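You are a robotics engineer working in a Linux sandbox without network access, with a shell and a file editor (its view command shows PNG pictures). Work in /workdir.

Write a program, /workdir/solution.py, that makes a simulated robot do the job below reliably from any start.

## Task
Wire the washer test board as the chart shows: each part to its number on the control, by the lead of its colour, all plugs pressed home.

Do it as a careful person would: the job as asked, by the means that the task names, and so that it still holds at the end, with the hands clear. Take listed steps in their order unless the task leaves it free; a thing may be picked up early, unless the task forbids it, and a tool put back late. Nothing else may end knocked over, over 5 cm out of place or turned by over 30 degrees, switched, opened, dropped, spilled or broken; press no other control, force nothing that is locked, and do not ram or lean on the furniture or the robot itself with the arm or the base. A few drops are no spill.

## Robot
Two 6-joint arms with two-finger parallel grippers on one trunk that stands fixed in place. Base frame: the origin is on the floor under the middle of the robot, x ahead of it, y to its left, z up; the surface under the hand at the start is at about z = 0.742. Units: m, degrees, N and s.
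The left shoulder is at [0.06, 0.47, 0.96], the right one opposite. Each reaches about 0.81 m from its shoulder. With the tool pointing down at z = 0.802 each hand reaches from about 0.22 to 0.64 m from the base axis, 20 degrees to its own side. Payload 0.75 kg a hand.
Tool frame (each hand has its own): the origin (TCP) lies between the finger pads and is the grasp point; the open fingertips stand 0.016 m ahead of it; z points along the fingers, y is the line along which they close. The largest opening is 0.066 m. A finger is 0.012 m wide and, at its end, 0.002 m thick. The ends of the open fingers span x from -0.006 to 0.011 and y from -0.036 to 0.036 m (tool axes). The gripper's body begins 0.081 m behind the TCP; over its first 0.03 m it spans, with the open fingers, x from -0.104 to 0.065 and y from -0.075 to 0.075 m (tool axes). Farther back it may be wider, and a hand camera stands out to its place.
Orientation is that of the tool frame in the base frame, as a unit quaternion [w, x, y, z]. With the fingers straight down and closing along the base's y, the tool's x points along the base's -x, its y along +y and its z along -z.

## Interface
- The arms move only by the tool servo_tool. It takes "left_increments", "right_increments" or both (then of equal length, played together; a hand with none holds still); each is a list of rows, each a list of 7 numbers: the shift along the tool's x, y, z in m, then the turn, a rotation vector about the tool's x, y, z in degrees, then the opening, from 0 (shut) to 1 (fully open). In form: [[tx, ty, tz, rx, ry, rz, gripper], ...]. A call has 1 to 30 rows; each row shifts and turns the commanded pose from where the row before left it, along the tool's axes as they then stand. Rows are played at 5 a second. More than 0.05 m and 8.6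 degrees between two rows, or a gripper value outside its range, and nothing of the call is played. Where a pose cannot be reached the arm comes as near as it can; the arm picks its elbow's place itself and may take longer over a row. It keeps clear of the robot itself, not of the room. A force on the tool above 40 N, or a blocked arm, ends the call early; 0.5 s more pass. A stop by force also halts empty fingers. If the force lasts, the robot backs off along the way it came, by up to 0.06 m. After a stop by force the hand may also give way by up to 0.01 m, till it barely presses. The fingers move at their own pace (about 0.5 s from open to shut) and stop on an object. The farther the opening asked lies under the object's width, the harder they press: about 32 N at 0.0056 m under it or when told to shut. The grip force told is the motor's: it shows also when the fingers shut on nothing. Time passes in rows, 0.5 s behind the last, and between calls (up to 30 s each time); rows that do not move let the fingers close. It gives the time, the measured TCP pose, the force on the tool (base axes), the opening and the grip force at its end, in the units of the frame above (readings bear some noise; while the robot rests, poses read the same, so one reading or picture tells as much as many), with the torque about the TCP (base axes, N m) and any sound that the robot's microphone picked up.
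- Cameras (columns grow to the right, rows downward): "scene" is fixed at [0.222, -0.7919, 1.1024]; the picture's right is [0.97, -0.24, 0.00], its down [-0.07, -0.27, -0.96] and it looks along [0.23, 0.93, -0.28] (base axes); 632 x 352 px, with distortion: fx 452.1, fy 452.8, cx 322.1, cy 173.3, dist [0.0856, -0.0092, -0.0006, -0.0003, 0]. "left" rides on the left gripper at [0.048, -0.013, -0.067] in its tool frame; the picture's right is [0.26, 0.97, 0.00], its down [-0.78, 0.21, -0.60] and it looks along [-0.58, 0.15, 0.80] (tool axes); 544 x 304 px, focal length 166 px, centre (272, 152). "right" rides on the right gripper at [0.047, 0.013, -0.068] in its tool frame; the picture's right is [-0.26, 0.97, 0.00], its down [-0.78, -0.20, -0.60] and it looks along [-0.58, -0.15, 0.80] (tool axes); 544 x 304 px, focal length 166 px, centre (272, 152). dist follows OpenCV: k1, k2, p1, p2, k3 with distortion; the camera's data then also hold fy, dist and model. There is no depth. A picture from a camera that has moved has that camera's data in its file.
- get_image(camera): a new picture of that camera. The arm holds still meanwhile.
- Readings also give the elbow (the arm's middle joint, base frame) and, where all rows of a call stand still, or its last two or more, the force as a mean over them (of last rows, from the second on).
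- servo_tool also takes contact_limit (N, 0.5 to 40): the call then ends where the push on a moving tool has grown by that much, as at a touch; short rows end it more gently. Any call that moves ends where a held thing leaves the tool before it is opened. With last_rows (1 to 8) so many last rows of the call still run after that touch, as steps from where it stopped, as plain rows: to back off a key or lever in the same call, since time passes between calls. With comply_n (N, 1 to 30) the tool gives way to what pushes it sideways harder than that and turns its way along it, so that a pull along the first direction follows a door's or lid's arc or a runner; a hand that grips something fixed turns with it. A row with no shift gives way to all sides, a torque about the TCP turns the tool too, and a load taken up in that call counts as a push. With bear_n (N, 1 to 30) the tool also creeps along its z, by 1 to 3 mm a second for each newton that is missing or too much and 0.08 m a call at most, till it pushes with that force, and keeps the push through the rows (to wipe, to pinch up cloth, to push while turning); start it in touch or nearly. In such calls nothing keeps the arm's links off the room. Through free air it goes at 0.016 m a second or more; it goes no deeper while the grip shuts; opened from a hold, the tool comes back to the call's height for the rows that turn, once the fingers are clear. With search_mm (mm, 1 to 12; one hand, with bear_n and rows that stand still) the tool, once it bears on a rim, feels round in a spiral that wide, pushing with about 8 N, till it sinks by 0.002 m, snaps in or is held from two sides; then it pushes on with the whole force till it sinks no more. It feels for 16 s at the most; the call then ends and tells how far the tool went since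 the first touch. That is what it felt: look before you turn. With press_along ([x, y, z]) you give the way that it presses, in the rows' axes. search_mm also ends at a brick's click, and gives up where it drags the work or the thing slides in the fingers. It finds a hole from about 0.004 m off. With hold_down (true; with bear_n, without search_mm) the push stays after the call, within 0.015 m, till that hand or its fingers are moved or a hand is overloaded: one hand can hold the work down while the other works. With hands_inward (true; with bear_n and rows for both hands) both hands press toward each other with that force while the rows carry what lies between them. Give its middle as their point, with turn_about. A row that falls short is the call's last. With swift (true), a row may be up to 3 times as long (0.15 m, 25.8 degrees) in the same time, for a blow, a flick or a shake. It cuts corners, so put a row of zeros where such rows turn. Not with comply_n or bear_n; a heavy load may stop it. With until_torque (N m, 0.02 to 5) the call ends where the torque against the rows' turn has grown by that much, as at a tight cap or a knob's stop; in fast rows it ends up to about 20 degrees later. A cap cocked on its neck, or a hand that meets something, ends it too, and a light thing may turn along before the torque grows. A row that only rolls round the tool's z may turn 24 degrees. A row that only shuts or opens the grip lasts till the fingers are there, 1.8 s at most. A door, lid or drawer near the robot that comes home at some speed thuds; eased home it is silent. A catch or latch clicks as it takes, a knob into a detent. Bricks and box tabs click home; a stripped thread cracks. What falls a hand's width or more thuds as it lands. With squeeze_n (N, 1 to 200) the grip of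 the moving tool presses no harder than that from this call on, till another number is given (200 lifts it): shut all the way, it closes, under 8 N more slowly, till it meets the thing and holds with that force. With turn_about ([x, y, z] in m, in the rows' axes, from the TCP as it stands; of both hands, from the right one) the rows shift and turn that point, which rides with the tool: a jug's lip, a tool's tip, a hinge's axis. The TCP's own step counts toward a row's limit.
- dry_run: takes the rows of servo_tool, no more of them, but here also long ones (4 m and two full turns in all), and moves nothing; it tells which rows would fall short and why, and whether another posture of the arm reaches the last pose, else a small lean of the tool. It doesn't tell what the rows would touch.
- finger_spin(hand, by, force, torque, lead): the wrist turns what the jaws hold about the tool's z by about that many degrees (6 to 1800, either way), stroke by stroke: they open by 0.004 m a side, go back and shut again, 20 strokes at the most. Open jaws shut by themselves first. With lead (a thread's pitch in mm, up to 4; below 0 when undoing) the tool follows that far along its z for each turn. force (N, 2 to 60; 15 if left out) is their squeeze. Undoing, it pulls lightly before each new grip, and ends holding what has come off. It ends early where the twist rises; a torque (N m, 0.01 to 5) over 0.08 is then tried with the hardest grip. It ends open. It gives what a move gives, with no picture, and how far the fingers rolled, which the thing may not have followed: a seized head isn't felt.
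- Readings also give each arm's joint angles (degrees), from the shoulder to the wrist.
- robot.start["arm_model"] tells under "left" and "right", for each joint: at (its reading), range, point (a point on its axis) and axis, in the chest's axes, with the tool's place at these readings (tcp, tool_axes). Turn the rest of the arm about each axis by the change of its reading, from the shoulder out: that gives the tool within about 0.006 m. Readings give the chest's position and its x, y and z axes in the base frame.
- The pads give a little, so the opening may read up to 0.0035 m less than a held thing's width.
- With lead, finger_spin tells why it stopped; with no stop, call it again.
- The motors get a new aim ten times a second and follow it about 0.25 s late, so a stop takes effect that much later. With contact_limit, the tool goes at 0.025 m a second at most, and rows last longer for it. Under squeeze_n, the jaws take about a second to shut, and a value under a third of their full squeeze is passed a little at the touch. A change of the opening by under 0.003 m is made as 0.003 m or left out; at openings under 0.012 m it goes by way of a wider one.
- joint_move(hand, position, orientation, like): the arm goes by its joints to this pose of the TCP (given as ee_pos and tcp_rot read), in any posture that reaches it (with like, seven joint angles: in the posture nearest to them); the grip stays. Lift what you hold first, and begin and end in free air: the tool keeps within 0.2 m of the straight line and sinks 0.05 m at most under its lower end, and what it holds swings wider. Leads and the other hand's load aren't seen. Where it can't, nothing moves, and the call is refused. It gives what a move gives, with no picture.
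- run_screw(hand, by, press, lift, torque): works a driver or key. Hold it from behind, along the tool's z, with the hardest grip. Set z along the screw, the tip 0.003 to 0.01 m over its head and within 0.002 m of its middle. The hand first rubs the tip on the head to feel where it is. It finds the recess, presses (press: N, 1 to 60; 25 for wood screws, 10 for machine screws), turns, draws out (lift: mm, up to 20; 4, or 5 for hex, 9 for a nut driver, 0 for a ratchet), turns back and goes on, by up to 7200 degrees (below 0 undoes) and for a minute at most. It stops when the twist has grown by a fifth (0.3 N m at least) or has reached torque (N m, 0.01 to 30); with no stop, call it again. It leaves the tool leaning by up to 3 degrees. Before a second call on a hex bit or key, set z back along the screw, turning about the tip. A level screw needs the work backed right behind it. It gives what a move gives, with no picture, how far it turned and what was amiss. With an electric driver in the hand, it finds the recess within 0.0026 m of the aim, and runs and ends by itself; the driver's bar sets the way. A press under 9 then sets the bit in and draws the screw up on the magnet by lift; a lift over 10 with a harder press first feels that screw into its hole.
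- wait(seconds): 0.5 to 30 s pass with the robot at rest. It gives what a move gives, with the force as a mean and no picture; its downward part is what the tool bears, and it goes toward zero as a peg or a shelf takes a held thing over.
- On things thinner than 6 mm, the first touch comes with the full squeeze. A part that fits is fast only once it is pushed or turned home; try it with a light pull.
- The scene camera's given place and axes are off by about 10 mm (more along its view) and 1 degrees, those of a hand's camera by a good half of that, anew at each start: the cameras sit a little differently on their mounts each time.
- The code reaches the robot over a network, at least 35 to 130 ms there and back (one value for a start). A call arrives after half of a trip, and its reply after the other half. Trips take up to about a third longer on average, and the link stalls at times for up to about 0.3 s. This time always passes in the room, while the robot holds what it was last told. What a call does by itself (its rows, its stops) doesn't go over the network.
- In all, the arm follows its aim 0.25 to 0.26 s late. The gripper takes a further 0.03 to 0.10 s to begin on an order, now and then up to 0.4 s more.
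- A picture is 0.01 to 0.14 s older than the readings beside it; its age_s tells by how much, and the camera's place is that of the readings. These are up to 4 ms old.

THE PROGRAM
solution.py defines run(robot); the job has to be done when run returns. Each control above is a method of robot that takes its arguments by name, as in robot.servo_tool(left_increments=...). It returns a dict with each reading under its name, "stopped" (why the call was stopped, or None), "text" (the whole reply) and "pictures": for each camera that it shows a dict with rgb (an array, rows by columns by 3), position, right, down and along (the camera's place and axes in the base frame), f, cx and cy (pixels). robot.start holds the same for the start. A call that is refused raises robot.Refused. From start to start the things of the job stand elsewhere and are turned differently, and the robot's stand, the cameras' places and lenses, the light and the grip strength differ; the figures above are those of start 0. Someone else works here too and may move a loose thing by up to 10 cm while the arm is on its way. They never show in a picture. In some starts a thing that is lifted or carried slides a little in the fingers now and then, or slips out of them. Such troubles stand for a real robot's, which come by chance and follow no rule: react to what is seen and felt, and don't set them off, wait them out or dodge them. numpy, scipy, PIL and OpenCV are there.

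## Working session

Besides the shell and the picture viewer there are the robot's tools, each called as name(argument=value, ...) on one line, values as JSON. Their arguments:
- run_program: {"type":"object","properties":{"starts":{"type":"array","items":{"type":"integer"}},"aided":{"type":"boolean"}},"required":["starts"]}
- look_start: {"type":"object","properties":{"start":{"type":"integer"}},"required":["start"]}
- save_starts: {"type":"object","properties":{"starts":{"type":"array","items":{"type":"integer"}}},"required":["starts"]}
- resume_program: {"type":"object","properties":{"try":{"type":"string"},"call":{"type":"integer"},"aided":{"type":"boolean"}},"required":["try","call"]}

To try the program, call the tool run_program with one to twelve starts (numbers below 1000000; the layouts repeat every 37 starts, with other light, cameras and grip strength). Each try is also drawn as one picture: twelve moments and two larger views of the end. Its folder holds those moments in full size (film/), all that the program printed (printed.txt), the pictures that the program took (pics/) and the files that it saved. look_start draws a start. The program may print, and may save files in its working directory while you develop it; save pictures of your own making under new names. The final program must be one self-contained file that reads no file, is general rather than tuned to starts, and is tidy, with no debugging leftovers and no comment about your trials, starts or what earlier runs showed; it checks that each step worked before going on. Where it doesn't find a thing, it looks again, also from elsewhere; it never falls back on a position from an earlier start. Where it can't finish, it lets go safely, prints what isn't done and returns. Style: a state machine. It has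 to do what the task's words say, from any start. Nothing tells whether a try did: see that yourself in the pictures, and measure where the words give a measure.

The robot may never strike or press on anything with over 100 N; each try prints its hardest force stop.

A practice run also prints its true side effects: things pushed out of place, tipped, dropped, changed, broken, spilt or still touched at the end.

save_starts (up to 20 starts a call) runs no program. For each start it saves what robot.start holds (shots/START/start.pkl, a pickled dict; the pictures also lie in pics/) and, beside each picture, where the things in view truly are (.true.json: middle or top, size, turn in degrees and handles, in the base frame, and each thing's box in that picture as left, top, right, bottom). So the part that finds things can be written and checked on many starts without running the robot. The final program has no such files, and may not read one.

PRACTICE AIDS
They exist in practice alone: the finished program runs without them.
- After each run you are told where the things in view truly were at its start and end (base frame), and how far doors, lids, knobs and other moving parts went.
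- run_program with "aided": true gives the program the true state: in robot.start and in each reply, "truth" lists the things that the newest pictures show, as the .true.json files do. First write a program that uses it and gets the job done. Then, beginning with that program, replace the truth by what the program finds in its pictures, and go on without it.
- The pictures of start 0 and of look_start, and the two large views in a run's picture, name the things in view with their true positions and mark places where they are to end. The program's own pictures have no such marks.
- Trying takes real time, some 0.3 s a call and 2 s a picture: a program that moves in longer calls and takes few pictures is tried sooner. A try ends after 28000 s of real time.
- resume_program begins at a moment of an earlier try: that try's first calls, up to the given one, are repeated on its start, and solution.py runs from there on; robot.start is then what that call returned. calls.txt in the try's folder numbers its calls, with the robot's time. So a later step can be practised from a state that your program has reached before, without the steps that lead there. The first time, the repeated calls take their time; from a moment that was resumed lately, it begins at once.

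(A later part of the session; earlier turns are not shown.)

```bash
cd /workdir && cat src/50_arms.py src/70_planner.py
```

```text
# ---------------------------------------------------------------- moving the arms

FULL_GAP = 0.066
# For each joint: how far friction keeps it from its aim (degrees), and its stiffness (N m a degree).
DEAD_BAND = np.array([0.28, 0.65, 0.42, 0.15, 0.12, 0.25])
STIFFNESS = np.array([0.75, 4.6, 4.0, 1.36, 0.65, 0.18])
SHOULDER_STOP = 67.8
WIGGLE = 0.8


class Mishap(Exception):
    """A step did not go as planned."""


def rows_needed(hand, path):
    """The share of a row that each step of a joint path takes at full speed."""
    poses = forward(hand, path)
    shifts, turns = apart(poses[:-1], poses[1:])
    return np.max([shifts / 0.048, turns / 8.4, np.abs(np.diff(path, axis=0)).max(1) / 11], 0) + 1e-6


class Arms:
    """Moves the tools to true poses through servo_tool and keeps track of what each arm has been told."""

    def __init__(self, robot, rig):
        self.robot, self.rig, self.reply = robot, rig, robot.start
        self.aim = {hand: self.joints(hand) for hand in HANDS}
        self.slack = {hand: np.zeros(6) for hand in HANDS}
        self.opening = {hand: min(FULL_GAP, self.gap(hand)) for hand in HANDS}
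        self.sounds = set()

    def joints(self, hand):
        joints = np.delete(np.array(self.reply[hand + "_joint angles"], float), 2)
        miss = self.reply[hand + "_ee_pos"] - place(forward(hand, joints))
        return joints + np.linalg.pinv(jacobian(hand, joints), 0.05) @ miss

    def pose(self, hand):
        return self.rig.tool(hand, self.joints(hand))

    def gap(self, hand):
        return self.reply[hand + "_finger_gap"]

    def grips(self, hand):
        return self.opening[hand] == 0 and self.gap(hand) > 8 * MM

    def lag(self, hand):
        """How far the load keeps the joints from their aim."""
        return self.aim[hand] - self.slack[hand] - self.joints(hand)

    def listen(self, reply):
        for line in reply["text"].splitlines():
            self.sounds.update(sound for sound in ("snap", "pop") if line.startswith("heard") and sound in line)
        return reply

    def look(self, hand):
        picture = self.listen(self.robot.get_image(camera=hand))["pictures"][hand]
        view = View(picture, hand, self.joints(hand), self.gap(hand))
        view.index = len(SPY.log) - 1  #D
        if hand in self.rig.mount:
            view.pose = self.pose(hand) @ self.rig.mount[hand]
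            if not self.grips(hand):
                view.mask_fingers(self.rig.mount[hand])
        return view

    def play(self, paths, **options):
        """One row for each entry of the hands' equally long joint paths; False if the call was stopped."""
        for first in range(0, len(next(iter(paths.values()))), 30):
            for hand, path in paths.items():
                part = np.array([self.aim[hand], *path[first:first + 30]])
                poses = forward(hand, part)
                steps = untwist(inverse(poses[:-1]) @ poses[1:]) / [1, 1, 1, DEG, DEG, DEG]
                opening = float(self.opening[hand] / FULL_GAP)
                options[hand + "_increments"] = [row + [opening] for row in steps.round(8).tolist()]
                for step in np.diff(part, axis=0):
                    self.slack[hand] = np.clip(self.slack[hand] + step, -DEAD_BAND, DEAD_BAND)
                self.aim[hand] = part[-1]
            self.reply = self.listen(self.robot.servo_tool(**options))
            if self.reply["stopped"] or "out of reach" in self.reply["text"]:
                note("STOP", self.reply["stopped"] or "out of reach")  #D
                for hand in paths:
                    self.aim[hand], self.slack[hand] = self.joints(hand), np.zeros(6)
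                return False
        return True

    def follow(self, routes, pace):
        """Take the hands together through their joint waypoints, easing in and out."""
        marks = {hand: np.cumsum([0, *rows_needed(hand, route)]) for hand, route in routes.items()}
        for count in itertools.count(int(max(mark[-1] for mark in marks.values()) / pace) + 1):
            speeds = np.minimum(np.arange(1, count + 1), 3)
            progress = np.cumsum([0, *np.minimum(speeds, speeds[::-1])])
            paths = {hand: np.array([np.interp(progress / progress[-1], mark / mark[-1], angle)
                                     for angle in routes[hand].T]).T for hand, mark in marks.items()}
            if all(rows_needed(hand, path).max() <= pace for hand, path in paths.items()):
                return self.play({hand: path[1:] for hand, path in paths.items()})

    def move(self, goals, pace=1.0):
        """Straight to each hand's pose, or through its list of poses, aiming past the joints' friction."""
        routes = {}
        for hand, poses in goals.items():
            now, lag, route = self.joints(hand), self.lag(hand), [self.aim[hand]]
            for joints in self.rig.joints(hand, np.reshape(poses, (-1, 4, 4))):
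                step, now = joints - now, joints
                lag = lag * np.exp(-(norm(step) / 40) ** 2)
                slack = np.where(np.abs(step) > 0.07, 0.9 * DEAD_BAND * np.sign(step), self.slack[hand] / 2)
                route.extend(straight(hand, route[-1], np.clip(joints + lag + slack, *JOINT_LIMITS)))
            routes[hand] = np.array(route)
        if not self.follow(routes, pace):
            raise Mishap(self.reply["stopped"] or "a pose was out of reach")

    def bear(self, hand, pose, force, lag, wiggles=0):
        """Wind up the soft joints till the tool, at this pose, presses straight down; then wiggle the wrist."""
        joints = self.rig.joints(hand, pose)
        sinking = self.rig.joints(hand, shift(-MM * Z) @ pose) - joints
        unloaded = joints + lag + 0.9 * DEAD_BAND * np.tanh(sinking / 0.03)
        winding = -jacobian(hand, joints)[2] / DEG / STIFFNESS
        aim = unloaded + winding * min(force, max(0, SHOULDER_STOP - unloaded[1]) / winding[1])
        swings = [(0, 0, 0, np.cos(phase), np.sin(phase), 0) for phase in np.arange(wiggles) * 150 * DEG]
        route = np.array([self.aim[hand], aim, *(aim + WIGGLE * np.array(swing) / STIFFNESS for swing in swings), aim])
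        route[1:, 1] = np.minimum(route[1:, 1], SHOULDER_STOP)
        self.follow({hand: route}, 0.15)

    def forget_aim(self, hand):
        """After the arm has felt its own way, nudge it into a stop, which sets its aim to where it is."""
        if not self.reply["stopped"]:
            sinking = self.rig.joints(hand, shift(-3 * MM * Z) @ self.pose(hand)) - self.joints(hand)
            self.play({hand: [self.aim[hand] + sinking]}, contact_limit=0.5)

    def settle(self, hand, pose, loose):
        """Correct the aim till the tool is at the pose; a miss along the loose direction counts less."""
        for attempt in range(10):
            now, before = self.pose(hand), self.joints(hand)
            miss = place(now) - place(pose)
            if norm(miss - 0.6 * loose * (miss @ loose)) < (1 + 0.1 * attempt) * MM and apart(now, pose)[1] < 1.5:
                return True
            self.move({hand: pose}, 0.3)
            went = self.joints(hand) - before
            self.slack[hand] = np.where(np.abs(went) > 0.12, DEAD_BAND * np.sign(went), self.slack[hand])
        return False

    def grip(self, hand, gap, **options):
        self.opening[hand] = gap
        self.play({hand: [self.aim[hand]] * 2}, **options)


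# ---------------------------------------------------------------- choosing grips and poses

HAND_CORNERS = np.array([(x, y * side, z) for side in (1, -1) for x, y, z in (
    (27, 42, -48), (-25, 42, -50), (66, 32, -62), (32, 75, -81), (-32, 75, -81), (-104, 30, -81),
    (-104, 30, -111), (45, 45, -200), (-45, 45, -200), (5, 32, -15))]) * MM
# Boxes (mm): the table, the board, the control and the parts in the board's frame; the robot's own deck.
FIXTURES = np.array([[(-900, -900, -900), (900, 900, TABLE_Z)], list(zip(BOARD_XS, BOARD_YS, (-90, BOARD_Z))),
                     [(103, -135, -90), (157, 135, 0)],
                     *([(-13, y - 15, -90), (13, y + 15, 0)] for y in PART_YS),
                     *([(-46, y - 22, -90), (-13, y + 22, 0)] for y in PART_YS)]) * MM
DECK = np.array([[(-900, -900, 0), (160, 900, 830)]]) * MM


def grip_pose(angle, along, across=0.0):
    """A tool in the plug's frame, its pads at a place (mm), the plug's tip turned by angle to its camera."""
    return shift(np.array([across, 0, along]) * MM) @ turn(Y, -angle) @ shift(-PAD)


def grip_angle(held):
    return np.arctan2(held[0, 2], held[2, 2]) / DEG


def squared_up(held, gap):
    """The pose of a plug in the tool's frame once the fingers have shut on it to this gap."""
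    return shift(place(held) * [1, 0, 1]) @ turn(Y, grip_angle(held)) @ turn(Z, 0 if gap > 14 * MM else 90)


def backed(poses, distance):
    return poses @ shift(-distance * Z)


def box_distance(points, boxes):
    """The signed distance of points from the nearest box."""
    beyond = np.maximum(boxes[:, 0] - points[..., None, :], points[..., None, :] - boxes[:, 1])
    return (norm(np.maximum(beyond, 0)) + np.minimum(beyond.max(-1), 0)).min(-1)


class Planner:
    """Weighs tool poses by how easily an arm takes them and how clear the hand stays."""

    FRONT, REAR = 11, -4

    def __init__(self, arms, seated):
        self.arms, self.rig, self.seated = arms, arms.rig, seated
        self.random = np.random.RandomState(0)

    def socket_pose(self, socket, height=0.0):
        """The pose of a plug with its tip this high over the socket's mouth."""
        return self.rig.board @ shift(np.array([*socket, TIP[2]]) * MM + height * Z) @ turn(Y, 180)

    def clearance(self, points):
        """The signed distance of points from the table, the board with all that is on it, and the deck."""
        plugs = np.reshape([[(x - 9, y - 12, 0), (x + 9, y + 12, 36)] for x, y in self.seated], (-1, 2, 3)) * MM
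        local = carry(inverse(self.rig.board), points)
        return np.minimum(box_distance(local, np.vstack([FIXTURES, plugs])), box_distance(points, DECK))

    def likely(self, points):
        """How well each place suits a loose plug, which lies on something and not in it."""
        clearance = self.clearance(points)
        return ramp(clearance, -3 * MM, 3 * MM) - 0.25 * ramp(clearance, 8 * MM, 22 * MM)

    def effort(self, hand, poses, room=0.02):
        corners = carry(poses, HAND_CORNERS)
        local, free = carry(inverse(self.rig.board), corners), self.clearance(corners).min(-1)
        chart = np.max([0.205 + 0.4 * local[..., 2] - 0.9 * local[..., 0], np.abs(local[..., 1]) - 0.27,
                        local[..., 2] - 0.225], 0).min(-1)
        crowding = 4 * np.maximum(0, 1 - free / room) ** 2 + 2 * np.maximum(0, 1 - chart / 0.03)
        return strain(self.rig.joints(hand, poses)) + crowding

    def ease(self, hand, wish, distance=0.03, angle=15):
        """A pose near the wished one that the arm takes easily."""
        spread = np.array([distance] * 3 + [angle * DEG] * 3)

        def score(values):
            return -self.effort(hand, wish @ twist(values), 0.04) - norm(values / spread) ** 2

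        return wish @ twist(climb(score, np.zeros((1, 6)), spread, rounds=10)[0][0])

    def insertion(self, socket):
        """The hand and the grip that suit a socket best."""
        angles = np.arange(25, 61, 2.5)
        grips = grip_pose(angles, self.REAR)
        costs = np.array([self.effort(hand, self.socket_pose(socket) @ grips) - SIDE[hand] * socket[1] / 40
                          for hand in HANDS])
        hand, angle = np.unravel_index((costs + ((angles - 30) / 18) ** 2).argmin(), costs.shape)
        return HANDS[hand], grips[angle]

    def pick(self, plug, stations, near=None):
        """The cost, hand and tool pose for taking up a lying plug, each hand at its station along it."""
        upright = max((plug @ turn(Z, roll) for roll in range(0, 360, 90)), key=lambda pose: pose[2, 0])
        on_edge = abs(plug[2, 1]) > abs(plug[2, 0])
        upright = shift(np.clip(7.5 * MM - self.clearance(place(plug)[None])[0], -MM, 3 * MM) * Z) @ upright
        angle, lean, flip = lattice(np.arange(45, 136, 7.5), np.arange(-30, 31, 5), (0, 180)).T
        options = []
        for hand, station in stations.items():
            pads = upright @ shift(station * MM * Z) @ turn(Z, lean) @ turn(Y, -angle)
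            poses = shift(np.abs(lean)[:, None] * 0.12 * MM * Z) @ pads @ turn(Z, flip) @ shift(-PAD)
            costs = (self.effort(hand, poses) + strain(self.rig.joints(hand, backed(poses, 0.04))) / 4
                     + (lean / 15) ** 2 + 20 * np.maximum(0, 0.8 + poses[:, 2, 2]))
            if station == self.FRONT:
                costs += ((angle - 110) / 20) ** 2 + UNREACHABLE * (angle < 90) + 3 * on_edge * (angle < 120)
            else:
                costs += ((angle - 80) / 30) ** 2 + flip / 150
            if near is not None:
                costs += (apart(poses, near)[1] / 30) ** 2
            options.append((costs.min(), hand, poses[costs.argmin()]))
        return min(options, key=lambda option: option[0])

    def meeting(self, turns, last, anchor, reach):
        """The cost and plug pose that suit these turns of (hand, grip) and the way on to the last joints."""
        def score(values):
            poses, cost = twist(values), 0
            joints = [self.rig.joints(hand, poses @ grip) for hand, grip in turns]
            for hand, grip in turns:
                cost += self.effort(hand, poses @ grip, 0.11)
                cost += strain(self.rig.joints(hand, backed(poses @ grip, 0.06))) / 2
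            cost += (norm(joints[0] - self.arms.joints(turns[0][0])) + norm(joints[-1] - last)) / 200
            cost += norm(joints[1] - self.arms.joints(turns[1][0])) / 400
            cost += sum((norm(again - joints[0]) / 120) ** 2 for again in joints[2:])
            cost += (np.maximum(0, norm(place(poses) - anchor) - reach) / 0.025) ** 2
            cost += (np.maximum(0, 0.3 - poses[:, 0, 3]) / 0.03) ** 2 + 4 * np.maximum(0, 0.2 - poses[:, 2, 2]) ** 2
            return -cost

        turned = Rotation.random(1200, random_state=self.random).as_rotvec()
        centre = anchor + unit(np.array([0.38, 0, 1.2]) - anchor) * reach
        starts = np.c_[np.tile(centre, (len(turned), 1)), turned]
        starts = starts[np.argsort(-score(starts))[:4]]
        found, scores = climb(score, starts, np.array([0.03] * 3 + [0.2] * 3), rounds=8, brood=40)
        return -scores[0], twist(found[0])

    def handover(self, holder, held, socket, anchor, reach, whim):
        """Where to bring a held plug and the grips by which it gets ready; whim gives other ways a chance."""
        def facing(first, second):
            return first[:3, 2] @ second[:3, 2] < np.cos(108 * DEG)

        inserter, ready = self.insertion(socket)
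        grip, helper = inverse(held), OTHER[inserter]
        last = self.rig.joints(inserter, self.socket_pose(socket) @ ready)
        rolls = turn(Z, np.arange(0, 360, 90))
        readies = rolls[::2] @ ready
        if holder == helper:
            ways = [[(inserter, ready)] for ready in readies if facing(grip, ready)]
            ways = ways or [[(inserter, rear)] for rear in rolls @ grip_pose(45, self.REAR) if facing(grip, rear)]
        else:
            fronts = [*(rolls @ grip_pose(135, self.FRONT)), *(rolls @ grip_pose(165, self.FRONT))]
            ways = [[(helper, front), (inserter, ready)] for front in fronts
                    for ready in readies if facing(grip, front) and facing(front, ready)]
        plans = [(*self.meeting([(holder, grip), *way], last, anchor, reach), way) for way in ways]
        return min(plans, key=lambda plan: plan[0] + whim * self.random.rand(), default=(np.inf, None, None))
```

```bash
cd /workdir && cat src/10_geometry.py src/15_kinematics.py src/40_board.py src/45_rig.py src/60_plugs.py
```

```text
import itertools

import cv2
import numpy as np
from scipy.optimize import least_squares
from scipy.spatial.transform import Rotation

MM = 0.001
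DEG = np.pi / 180
X, Y, Z = np.eye(3)
HANDS = ("left", "right")
OTHER = {"left": "right", "right": "left"}


# ---------------------------------------------------------------- geometry

def twist(values):
    """The 4 x 4 pose(s) of a shift (m) and a rotation vector (rad)."""
    values = np.asarray(values, float)
    flat = values.reshape(-1, 6)
    poses = np.tile(np.eye(4), (len(flat), 1, 1))
    poses[:, :3, :3] = Rotation.from_rotvec(flat[:, 3:]).as_matrix()
    poses[:, :3, 3] = flat[:, :3]
    return poses.reshape(values.shape[:-1] + (4, 4))


def untwist(poses):
    flat = poses.reshape(-1, 4, 4)
    turns = Rotation.from_matrix(flat[:, :3, :3]).as_rotvec()
    return np.c_[flat[:, :3, 3], turns].reshape(poses.shape[:-2] + (6,))


def shift(vectors):
    poses = np.tile(np.eye(4), np.shape(vectors)[:-1] + (1, 1))
    poses[..., :3, 3] = vectors
    return poses


def turn(axis, degrees):
    """The pose(s) turned about a unit axis."""
    angle = np.asarray(degrees, float)[..., None, None] * DEG
    cross = np.zeros((4, 4))
    cross[[2, 0, 1], [1, 2, 0]] = axis
    cross -= cross.T
    return np.eye(4) + np.sin(angle) * cross + (1 - np.cos(angle)) * (cross @ cross)


def inverse(poses):
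    return np.linalg.inv(poses)


def carry(poses, points):
    """Points (n x 3) taken through one pose or through each of several."""
    return points @ np.swapaxes(poses[..., :3, :3], -1, -2) + poses[..., None, :3, 3]


def place(pose):
    return pose[..., :3, 3]


def put(pose, position):
    """The same orientation at another position."""
    return shift(position - place(pose)) @ pose


def norm(vectors):
    return np.linalg.norm(vectors, axis=-1)


def unit(vectors):
    return vectors / np.maximum(norm(vectors), 1e-12)[..., None]


def heading(vectors):
    return np.arctan2(vectors[..., 1], vectors[..., 0]) / DEG


def wrap(degrees, period=360):
    return (degrees + period / 2) % period - period / 2


def apart(first, second):
    """Distance (m) and angle (degrees) between two poses."""
    step = untwist(inverse(first) @ second)
    return norm(step[..., :3]), norm(step[..., 3:]) / DEG


def lattice(*axes):
    return np.stack(np.meshgrid(*axes, indexing="ij"), -1).reshape(-1, len(axes)).astype(float)


def ramp(values, low, high):
    return np.clip((values - low) / (high - low), 0, 1)


# ---------------------------------------------------------------- arm kinematics

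SIDE = {"left": 1, "right": -1}
SHOULDER = {"left": np.array([0.06, 0.47, 0.96]), "right": np.array([0.06, -0.47, 0.96])}
UPPER_ARM, FOREARM, HAND_LENGTH, ELBOW_CRANK = 0.30585, 0.3, 0.19973, 11.227
JOINT_LIMITS = np.array([[-60, -70, 16, -165, 12, -167], [120, 66, 160, 165, 120, 167]])
UNREACHABLE = 100


def tool_pose(position, yaw=0.0, tilt=0.0):
    """Fingers down, then raised by tilt toward the heading yaw, the camera below them."""
    return shift(position) @ turn(Z, yaw) @ turn(Y, 180 - tilt)


def links(hand, joints):
    """The frames of the six joints and of the tool, for rows of joint angles."""
    angles, sign = np.moveaxis(np.asarray(joints, float), -1, 0), -SIDE[hand]
    base = shift(SHOULDER[hand]) @ turn(Z, sign * angles[0])
    shoulder = base @ turn(Y, angles[1] + ELBOW_CRANK)
    elbow = shoulder @ shift(UPPER_ARM * Z) @ turn(Y, angles[2] - ELBOW_CRANK)
    forearm = elbow @ shift(FOREARM * Z) @ turn(Z, sign * angles[3])
    wrist = forearm @ turn(Y, angles[4])
    flange = wrist @ turn(Z, sign * angles[5])
    return base, shoulder, elbow, forearm, wrist, flange, flange @ shift(HAND_LENGTH * Z)


def forward(hand, joints):
    return links(hand, joints)[-1]


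def jacobian(hand, joints):
    """How the TCP shifts for a degree of each joint."""
    places = place(forward(hand, joints[..., None, :] + np.vstack([np.zeros(6), np.eye(6) * 0.01])))
    return np.swapaxes(places[..., 1:, :] - places[..., :1, :], -1, -2) / 0.01


def solve(hand, poses):
    """The joint angles for these tool poses; the elbow of a pose out of reach lies beyond its limit."""
    wrist = place(poses) - poses[..., :3, 2] * HAND_LENGTH - SHOULDER[hand]
    span, sign = np.clip(norm(wrist), 0.05, UPPER_ARM + FOREARM - 1e-6), -SIDE[hand]
    bend = np.arccos((span ** 2 - UPPER_ARM ** 2 - FOREARM ** 2) / (2 * UPPER_ARM * FOREARM)) / DEG
    lift = np.arccos((span ** 2 + UPPER_ARM ** 2 - FOREARM ** 2) / (2 * span * UPPER_ARM))
    lean = (np.arccos(unit(wrist)[..., 2]) - lift) / DEG
    rest = turn(Y, -lean - bend) @ turn(Z, -heading(wrist)) @ poses
    return np.stack([sign * heading(wrist), lean - ELBOW_CRANK, bend + ELBOW_CRANK - (norm(wrist) - span) / MM,
                     sign * heading(rest[..., :2, 2]), np.arccos(np.clip(rest[..., 2, 2], -1, 1)) / DEG,
                     sign * heading(rest[..., 2, :2] * [-1, 1])], -1)


def strain(joints):
    """A cost that grows toward the joints' limits and is prohibitive beyond them."""
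    margins = np.minimum(joints - JOINT_LIMITS[0], JOINT_LIMITS[1] - joints) / [8, 4, 12, 12, 10, 8]
    return np.where(margins > 0, 4 * np.exp(-np.abs(margins)), UNREACHABLE - 10 * margins).sum(-1)


def straight(hand, start, end):
    """Joint waypoints that keep the TCP on a straight line while the wrist turns evenly."""
    route = np.linspace(start, end, 17)
    line = np.linspace(*place(forward(hand, route[[0, -1]])), 17)
    inner = route[1:-1]
    for _ in range(8):
        misses = line[1:-1] - place(forward(hand, inner))
        steps = np.linalg.pinv(jacobian(hand, inner)[..., :3], 0.05) @ misses[..., None]
        inner[:, :3] = np.clip(inner[:, :3] + np.clip(steps[..., 0], -12, 12), *JOINT_LIMITS[:, :3])
    return route[1:]


# ---------------------------------------------------------------- the board

# Board frame (mm): origin in the mouth of the middle part's socket, x toward the control, z up.
PART_YS = (144, 72, 0, -72, -144)
CONTROL_X = 134.7
CONTROL_YS = (104, 52, 0, -52, -104)
BOARD_XS, BOARD_YS, BOARD_Z, TABLE_Z = (-67.5, 169.1), (-187.7, 187.7), -33.5, -45.5


def add_mouth(outline, x, y):
    outline.patch((x - 3.6, x + 3.6), (y - 6.7, y + 6.7), 0, 2, 1, 1.5)


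def board_outline():
    outline = Outline()
    outline.box(BOARD_XS, BOARD_YS, (TABLE_Z, BOARD_Z), 5, 0.5)
    outline.box((103.1, 156.4), (-134.2, 134.2), (BOARD_Z, 0), 3, 0.7)
    for y in CONTROL_YS:
        add_mouth(outline, CONTROL_X, y)
    for y in PART_YS:
        add_mouth(outline, 0, y)
        outline.box((-12.7, 12.7), (y - 14.7, y + 14.7), (BOARD_Z, 0), 3)
        outline.patch((-65.5, -52.7), (y - 33.5, y + 33.5), BOARD_Z, 5, -1, 0.5)
        outline.solid((-44, -13), (y - 22, y + 22), (BOARD_Z, -5))
    return outline


def board_swatches():
    """Groups of points with the colour they should show (wood, red, blue), and their weights."""
    ys, xs = np.linspace(-175, 175, 15), np.linspace(-40, 155, 8)
    groups = [(lattice((30, 60, 90), ys, [BOARD_Z]), 0, 2), (lattice(xs, (-178, 178), [BOARD_Z]), 0, 2),
              (lattice(xs, (-199, 199), [TABLE_Z]), 0, -1), (lattice([-79], ys, [TABLE_Z]), 0, -1),
              (lattice((112, 148), ys[2:-2], [0]), 0, -1), (lattice((-6, 6), PART_YS, [0]), 0, -1),
              (lattice((-32, -24), (9, 17), [0]), 1, 1), (lattice((-32, -24), (-9, -17), [0]), 2, 1)]
    points = np.vstack([group for group, _, _ in groups]) * MM
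    weights = np.vstack([np.tile(np.eye(3)[colour] * weight / len(group), (len(group), 1))
                         for group, colour, weight in groups])
    return points, weights


BOARD = board_outline()


def fit_board(view, rough, doubt):
    """The board's pose in the camera, near a rough one; and the fit."""
    spread = np.diag([MM] * 3 + [0.4 * DEG] * 3) * doubt
    spread[:3, 3:] = np.cross(place(inverse(rough)), spread[3:, 3:]).T
    fit = fit_edges([view], BOARD, lambda _, values: rough @ twist(values), spread, (3 + 2 * doubt, 4, 3))
    return rough @ twist(fit.values), fit


def is_empty(view, board, socket):
    """Whether the view, with the board at this pose in the camera, plainly shows the socket's bare mouth."""
    mouth = Outline()
    add_mouth(mouth, *socket)
    fit = fit_edges([view], mouth, lambda _, values: board @ shift(values), np.eye(3) * 0.7 * MM, (3, 2))
    return fit.share > 0.82 and sample(view.clear, view.project(carry(board, mouth.rows[:, :3]))).min() > 0.99


def find_board(view):
    """Search a whole picture for the board; gives its pose in the camera."""
    red, blue = view.chroma[..., 0], view.chroma[..., 1]
    wood = ramp(0.6 * red - 0.8 * blue, 0.2, 0.4) * ramp(red, 0.75, 0.55) * ramp(red, 0.02, 0.1)
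    colours = cv2.GaussianBlur(np.dstack([wood, ramp(red, 0.5, 0.8), ramp(blue - red, 0.4, 0.8)]), (0, 0), 2)
    points, weights = board_swatches()
    to_camera = inverse(view.pose)

    def score(values):
        return (sample(colours, view.project(carry(to_camera @ twist(values), points))) * weights).sum((1, 2))

    grid = lattice(np.arange(0.22, 0.62, 0.012), np.arange(-0.26, 0.26, 0.012), [0.785], [0], [0],
                   np.arange(-20, 21, 10) * DEG)
    spread = np.array([8 * MM] * 3 + [3 * DEG] * 3)
    found, _ = climb(score, grid[np.argsort(-score(grid))[:6]], spread, rounds=10, brood=100)
    fits = []
    for rough in to_camera @ twist(found[:3]):
        fit = fit_edges([view], BOARD, lambda _, values: rough @ twist(values), np.diag(spread), (10, 5, 3))
        fits.append((rough @ twist(fit.values), fit.share))
    return max(fits, key=lambda fit: fit[1])[0]


# ---------------------------------------------------------------- calibration

class Rig:
    """The arms' true geometry and the board's place, as all pictures of the board so far tell them."""

    # For each arm: offsets of the joints' readings, of its foot and of its tool.
    SPREAD = np.array([[1.5, 0.7, 0.7, 3, 2, 2.5], [3 * MM] * 3 + [DEG] * 3, [MM] * 3 + [0.5 * DEG] * 3])

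    def __init__(self):
        self.errors = {hand: np.zeros((3, 6)) for hand in HANDS}
        self.sightings = {hand: [] for hand in HANDS}
        self.mount = {}
        self.board = None

    def foot(self, hand):
        return shift(SHOULDER[hand]) @ twist(self.errors[hand][1]) @ shift(-SHOULDER[hand])

    def tool(self, hand, joints):
        """The tool's true pose at these readings."""
        return self.foot(hand) @ forward(hand, joints + self.errors[hand][0]) @ twist(self.errors[hand][2])

    def joints(self, hand, poses):
        """The readings at which the tool truly has these poses."""
        plain = inverse(self.foot(hand)) @ poses @ inverse(twist(self.errors[hand][2]))
        return solve(hand, plain) - self.errors[hand][0]

    def learn(self, view, rough=None, doubt=1.0):
        """Calibrate by a view if it shows the board well; tells whether it did."""
        seen, fit = fit_board(view, inverse(view.pose) @ self.board if rough is None else rough, doubt)
        if fit.share < 0.5 or fit.met < 40:
            return False
        covariance = 4 * inverse(fit.information + np.eye(6)) + np.diag([0.4 * MM] * 3 + [0.1 * DEG] * 3) ** 2
        self.sightings[view.hand].append((view.joints, seen, np.linalg.cholesky(inverse(covariance)).T))
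        if self.board is None:
            self.board = view.pose @ seen
        self.adjust()
        return True

    def adjust(self):
        data = {hand: [np.array(part) for part in zip(*rows)] for hand, rows in self.sightings.items() if rows}

        def misses(values):
            self.board = shift(values[:3] * MM) @ turn(Z, values[3])
            self.errors = dict(zip(HANDS, values[4:].reshape(2, 3, 6) * self.SPREAD))
            parts = [values[4:]]
            for hand, (joints, seen, whitening) in data.items():
                gaps = untwist(inverse(self.board) @ self.tool(hand, joints) @ self.mount[hand] @ seen)
                parts.append((whitening @ gaps[..., None]).ravel())
            return np.concatenate(parts)

        errors = np.array([self.errors[hand] for hand in HANDS]) / self.SPREAD
        start = np.r_[place(self.board) / MM, heading(self.board[:, 0]), errors.ravel()]
        misses(least_squares(misses, start, loss="soft_l1", f_scale=2, ftol=1e-4, max_nfev=30).x)


# ---------------------------------------------------------------- seeing the plugs

# Plug frame (mm): origin in the middle of the body, z toward the metal tip, y along the wide side.
BODY = np.array([6, 9, 12])
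TIP = np.array([3, 6, 21])
# The middle of the fingers' pads in the tool frame.
PAD = np.array([3.5, 0, 11]) * MM
# For each colour: its direction in the chroma plane, and where it begins to count and counts in full.
HUES = {"red": (-5, 0.2, 0.65), "green": (-143, 0.12, 0.55), "blue": (133, 0.2, 0.55), "yellow": (-82, 0.3, 0.8)}


def plug_outline():
    outline = Outline()
    outline.box(*((-half, half) for half in BODY - 0.3), 1.5)
    outline.box((-TIP[0], TIP[0]), (-TIP[1], TIP[1]), (BODY[2], TIP[2]), 1.2)
    return outline


def plug_probes():
    """Pairs of points on and around a plug: sideways (in its half widths, plus mm), along it, toward the eye."""
    body, beside = ([(*aside, z, 0) for z in (-7, 0, 7)] for aside in ((0.5, 0), (1, 2.5)))
    tip, around = [(0.2, 0, 17.5, 2)], [(0.6, 3.5, 19, 0), (0, 3, 26.5, 0), (1, 0, -18, 0)]
    cable, verge = ([(0, step, z, 0) for z in (-19, -24, -29, -34)] for step in (0, 5.5))
    return np.array(body + beside + tip + around + cable + verge)[:, None] * [[1, 1, 1, 1], [-1, -1, 1, 1]]


PLUG = plug_outline()
PROBES = plug_probes().reshape(-1, 4)


def likeness(view, colour):
    """For each pixel: how much it looks like this colour's lead, and a tint that speaks against that."""
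    if colour not in view.maps:
        if colour in HUES:
            angle, low, high = HUES[colour]
            along, across = np.moveaxis(view.chroma @ turn(Z, angle)[:2, :2], -1, 0)
            layers = ramp(along - 1.2 * np.abs(across), low, high), np.zeros_like(along)
        else:
            layers = 5.5 - view.light, ramp(norm(view.chroma), 0.2, 0.5)
        view.maps = {colour: np.dstack(layers).astype(np.float32)}
    return view.maps[colour]


def plug_contrast(views, colour, poses):
    """How well a plug at each pose stands out in the views, up to 1: by its tip, sides, ends and cable."""
    total, weight = np.zeros((5, len(poses))), 0.5
    for view in views:
        in_camera = inverse(view.pose) @ poses
        eyes = place(inverse(in_camera))
        toward = unit(eyes * [1, 1, 0])[:, None]
        aside = np.cross(Z, toward)
        widths = (np.abs(aside) @ BODY * PROBES[:, 0] + PROBES[:, 1])[..., None]
        pixels = view.project(carry(in_camera, (widths * aside + PROBES[:, 2:3] * Z + PROBES[:, 3:] * toward) * MM))
        values, tint = sample(likeness(view, colour), pixels).T.reshape(2, -1, 2, len(poses))
        body, beside, (tip,), (by_tip, ahead, behind), cable, verge = np.split(values, [3, 6, 7, 10, 14])
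        sides, rear = (np.maximum(step, -0.4 * step).mean(0) for step in (body - beside, body[0] - behind))
        cues = [body.min((0, 1)) - tip.max(0), *(sides + by_tip - tip), rear + (ahead - tip).mean(0),
                np.minimum(cable - verge, 0.6).mean((0, 1)) + np.maximum((cable - verge).min(1), 0).mean(0)]
        cues = np.tanh(2.5 * (cues - body.std((0, 1)))) - tint[[0, 1, 2, 6]].mean((0, 1))
        weights = ramp(sample(view.clear, pixels[:, :14]).mean(1), 0.6, 1)
        weights *= np.minimum(1, 0.22 * norm(eyes[:, :2]) / norm(eyes) ** 2) ** 2
        total, weight = total + weights * cues, weight + weights
    return (total / weight).mean(0) - (total / weight).std(0) / 2


def fit_plug(views, pose, spread, reaches=(5, 3)):
    """Lay the plug's edges on the views, each of which may be a little off; gives the pose and the fit."""
    def in_camera(view, values):
        first = 6 + 2 * views.index(view)
        drift = np.c_[values[:, first:first + 2], np.zeros(len(values))]
        return shift(drift) @ inverse(view.pose) @ pose @ twist(values[:, :6])

    fit = fit_edges(views, PLUG, in_camera, np.diag([*spread] + [0.6 * MM] * 2 * len(views)), reaches)
    return pose @ twist(fit.values[:6]), fit


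def fit_held(views, tool, held):
    """The pose in the tool's frame of a plug between the pads, where it can slide and pivot; and the fit."""
    free = np.abs(held[1, :3]) < 0.5
    spread = np.r_[np.where(free, 2 * MM, 0.3 * MM), np.where(free, 0.5 * DEG, 4.5 * DEG)]
    found = []
    for changes in (lattice((0, 4, -4), [0], [0]), lattice([0], (0, 5, -5), np.arange(-60, 61, 12))):
        for across, along, angle in changes:
            start = shift(PAD + across * MM * X) @ turn(Y, angle) @ shift(-PAD) @ held @ shift(along * MM * Z)
            pose, fit = fit_plug(views, tool @ start, spread, (9, 4, 3))
            found.append((fit.share - (abs(across) + abs(along)) / 300 - abs(angle) / 1500, pose, fit))
        _, pose, fit = max(found, key=lambda entry: entry[0])
        if fit.share > 0.57:
            break
    return inverse(tool) @ pose, fit


def views_of(views, position, most=5):
    """The nearest views that show a place."""
    shown = [view for view in views if sample(view.clear, view.pixels(position[None]))[0] > 0.99]
    return sorted(shown, key=lambda view: norm(place(view.pose) - position))[:most]


def locate_plug(views, colour, guess):
    """The pose of a loose plug near a guess, and how sure that is."""
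    spread = np.array([2 * MM] * 3 + [8 * DEG] * 2 + [0])
    found, _ = climb(lambda values: plug_contrast(views, colour, guess @ twist(values)), np.zeros((2, 6)), spread)
    poses, fits = zip(*(fit_plug(views, rough @ turn(Z, roll), [2 * MM] * 3 + [7 * DEG] * 2 + [14 * DEG], (6, 4, 3))
                        for rough in (guess, guess @ twist(found[0])) for roll in (0, 45, 90, 135)))
    sureness = 0.7 * np.array([fit.share for fit in fits]) + 0.3 * plug_contrast(views, colour, np.array(poses))
    return poses[sureness.argmax()], sureness.max()


def plug_guesses(views, colour, board, likely):
    """Poses of what may be loose plugs, the best first, from blobs in the views laid onto level planes."""
    xs, ys = np.arange(-170, 330, 4), np.arange(-480, 480, 4)
    blobs = []
    for level in (7, 18, 30, 52):
        points = carry(board, lattice(xs, ys, [TABLE_Z + level]) * MM).reshape(len(xs), len(ys), 3)
        total, weight = 0, 1e-6
        for view in views:
            pixels, sight = view.pixels(points), place(view.pose) - points
            weights = sample(view.clear, pixels) * (0.2 * sight[..., 2] / (sight ** 2).sum(-1)) ** 2
            total, weight = total + weights[..., None] * sample(likeness(view, colour), pixels), weight + weights
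        spot, ground = (cv2.GaussianBlur(total, (0, 0), size) / cv2.GaussianBlur(weight, (0, 0), size)[..., None]
                        for size in (0.8, 4))
        strength = np.tanh(5 * (spot - ground)[..., 0]) * (1 - spot[..., 1]) * ramp(weight, 0.05, 0.8)
        blobs.append(np.c_[points[strength > 0.1], strength[strength > 0.1]])
    blobs = np.vstack(blobs)
    if not len(blobs):
        return []

    def score(poses):
        return plug_contrast(views, colour, poses) * likely(place(poses))

    places = blobs[np.argsort(-blobs[:, 3] * likely(blobs[:, :3]))[:1200], :3]
    starts = shift(places)[:, None] @ turn(Z, np.arange(0, 360, 10)) @ turn(Y, (-92, -125) * 18)
    scores = np.array([plug_contrast(views, colour, poses) for poses in starts.swapaxes(0, 1)]) * likely(places)
    starts = spaced(starts.reshape(-1, 4, 4)[np.argsort(-scores.T.ravel())[:500]], 12 * MM)[:24]
    found, scores = climb(lambda values: score(twist(values)), untwist(starts),
                          np.array([2.5 * MM] * 3 + [14 * DEG] * 3), brood=40)
    return spaced(twist(found), 14 * MM)[:min(5, (scores > 0.25).sum())]


def spaced(poses, distance):
    """The plug poses without those whose ends both lie this near to an earlier one's."""
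    ends, kept = carry(poses, np.outer([1, -1], BODY * Z * MM)), [0]
    for index in range(1, len(poses)):
        if norm(ends[kept] - ends[index]).max(1).min() > distance:
            kept.append(index)
    return poses[kept]
```

```bash
cd /workdir && cat dev/debug.py dev/build.py dev/ed.py dev/stats.py dev/ins.py dev/tr.py
```

```text
import pickle as _pk, time as _tm, zlib as _zl
_run=run
NOTES=[]
TRACE=[]
def note(*a):
    f=lambda x:('%.3g'%x if isinstance(x,float) else '['+' '.join('%.1f'%v if abs(v)<20 else '%.0f'%v for v in x)+']' if isinstance(x,np.ndarray) else str(x))
    t=[o['time'] for _,_,o in SPY.log if 'time' in o][-1]
    TRACE.append('%d t%.0f '%(len(SPY.log)-1,t)+' '.join(map(f,a)))
def mmdeg(T): return untwist(T)/([MM]*3+[DEG]*3)
def shot(tag,views,pose):
    for v in views: NOTES.append(('shot',tag,v.index,inverse(v.pose)@pose,v.pose))
def snap(job,name):
    NOTES.append(('state',name,len(SPY.log)-1,_pk.dumps(dict(rig=vars(job.rig),arms={k:v for k,v in vars(job.arms).items() if k in('aim','slack','opening')},job={k:v for k,v in vars(job).items() if k not in('rig','arms','plan','views')}))))
class _Spy:
    def __init__(s,r): s.r=r;s.start=r.start;s.Refused=r.Refused;s.log=[('start',{},r.start)]
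    def __getattr__(s,n):
        f=getattr(s.r,n)
        def g(**k):
            try: o=f(**k)
            except s.Refused as e:
                s.log.append((n,dict(k),{'refused':str(e)}));raise
            s.log.append((n,dict(k),o));return o
        return g
def run(robot):
    np.set_printoptions(suppress=True,linewidth=220,precision=3)
    spy=_Spy(robot);t=_tm.time();c=_tm.process_time()
    globals()['SPY']=spy
    try: _run(spy)
    finally:
        L=[]
        for n,k,o in spy.log:
            o=dict(o)
            if o.get('pictures'): o['pictures']={c_:dict(p,rgb=cv2.imencode('.png',np.asarray(p['rgb']))[1]) for c_,p in o['pictures'].items()}
            L.append((n,k,o))
        open('trace.txt','w').write('\n'.join(TRACE)+'\n')
        _pk.dump((L,NOTES),open('log.pkl','wb'))
        print('real %.0f s, cpu %.0f s, pics %d'%(_tm.time()-t,_tm.process_time()-c,sum(n=='get_image' for n,_,_ in L)))
def resume(job,robot):
    if 'RESUME' not in globals(): return None
    name,blob=RESUME;d=_pk.loads(blob)
    vars(job.rig).update(d['rig']);vars(job.arms).update(d['arms']);seated=d['job'].pop('seated');vars(job).update(d['job']);job.seated.update(seated);job.views=[]
    return getattr(job,name)
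"""build solution.py from src/*.py; --debug (log), --main file, --set 'code', --resume run_dir index (state at or before log index)"""
import sys,glob,pickle
a=sys.argv[1:]
src=''.join(open(f).read() for f in sorted(glob.glob('/workdir/src/*.py')))
if '--main' in a: src+='\n\n'+open(a[a.index('--main')+1]).read()
if '--set' in a: src+='\n\n'+a[a.index('--set')+1]+'\n'
if '--resume' in a:
    i=a.index('--resume');L,N=pickle.load(open(a[i+1]+'/log.pkl','rb'))
    st=[n for n in N if n[0]=='state' and n[2]<=int(a[i+2])][-1]
    src+='\nRESUME=%r\n'%((st[1],st[3]),);print('resume state',st[1],'log index',st[2])
if '--debug' in a: src+='\n\n'+open('/workdir/dev/debug.py').read()
else: src=''.join(l for l in src.splitlines(True) if not l.rstrip().endswith('#D'))
open('/workdir/solution.py','w').write(src)
compile(src,'solution.py','exec')
print(len(src.splitlines()),'lines')
def sub(p,*pairs):
    p='/workdir/src/'+p;s=open(p).read()
    for a,b in pairs:
        assert s.count(a)==1,(p,a,s.count(a))
        s=s.replace(a,b)
    open(p,'w').write(s)
def between(p,a,b,new):
    p='/workdir/src/'+p;s=open(p).read();i=s.index(a);j=s.index(b,i+1) if b else len(s)
    open(p,'w').write(s[:i]+new+s[j:])
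"""stats.py runglob: per-socket summary"""
import sys,glob,re
for d in sorted(sum((glob.glob('/workdir/runs/'+g) for g in sys.argv[1:]),[])):
    try: T=open(d+'/trace.txt').read().splitlines()
    except: continue
    o=''
    for l in T:
        w=l.split()
        if len(w)<3: continue
        k=w[2]
        if k=='=====': o+=' |'+w[0]+w[3][:3]+('P' if '(0,' in l else 'C')+':'
        elif k=='seen': o+='s' if '|' in o else ''
        elif k=='pick': o+='p'
        elif k=='shut': g=float(w[4]);o+='W' if 14<g<18.5 else 'N' if 8<g<=14 else '(%.0f)'%g
        elif k=='meet': o+='m'
        elif k=='hover': o+='h'
        elif k=='pressed': o+=('S' if 'search' in l else '' if float(w[3])<10 else '.')+('!' if 'True' in l else '')
        elif k=='MISHAP': o+='#'
        elif k=='no': o+='X'
    print(d[14:],re.sub('s{4,}',lambda m:'s%d'%len(m[0]),o))
"""ins.py run a b: readings + true pose of the nearest plug for each call"""
exec(open('/workdir/dev/load.py').read())
run=sys.argv[1];L,N=pickle.load(open(f'/workdir/runs/{run}/log.pkl','rb'));a,b=map(int,sys.argv[2:4])
d=pickle.loads([n for n in N if n[0]=='state' and n[2]<=a][-1][3]);h=d['job']['holder'] or d['job']['inserter'];col=d['job']['colour']
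T={}
for l in open(f'/workdir/runs/{run}/trace.txt'): T.setdefault(int(l.split()[0]),[]).append(' '.join(l.split()[2:])[:75])
for i in range(a,b+1):
    n,k,o=L[i];s=f'{i} '
    if h+'_ee_pos' in o: p=np.array(o[h+'_ee_pos']);s+='z%.1f F%s T%s g%.1f/%.0f'%(p[2]*1000,np.round(o[h+'_contact_force']).astype(int),np.round(o[h+'_ft_torque'],2),o[h+'_finger_gap']*1000,o[h+'_gripper_force'])
    else:
        t=min([t for t in o.get('truth') or [] if t['name']==col+' plug'],key=lambda t:norm(np.array(t['centre'])-p),default=None) if 'p' in dir() else None
        if t: s+=f"TRUE {t['centre']} tilt {t.get('tilt')} yaw {t.get('yaw')}"
    print(s,*[l[:14] for l in o.get('text','').splitlines() if l.startswith('heard')],*T.get(i,[]))
"""tr.py run a b : trace lines with true plug places (board frame) of the colour in work"""
import sys,pickle,numpy as np
run,a,b='/workdir/runs/'+sys.argv[1],int(sys.argv[2]),int(sys.argv[3])
L,N=pickle.load(open(run+'/log.pkl','rb'));B=np.linalg.inv(pickle.loads([n for n in N if n[0]=='state'][-1][3])['rig']['board'])
for l in open(run+'/trace.txt'):
    w=l.split();i=int(w[0])
    if w[2] in('=====','seen'): c=w[3]
    if a<=i<=b and w[2] not in('board','survey'):
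        t=''
        if w[2]=='seen':
            P={tuple(t['centre']):t for j in (i,i-2) for t in L[j][2].get('truth') or [] if t['name']==c+' plug'}
            t=' TRUE '+' '.join('%s t%d'%((B@np.r_[k,1]*1000)[:3].round().astype(int),t.get('tilt',0)) for k,t in P.items())
        print(l.strip()[:150].replace('; the commanded pose','')+t)
```

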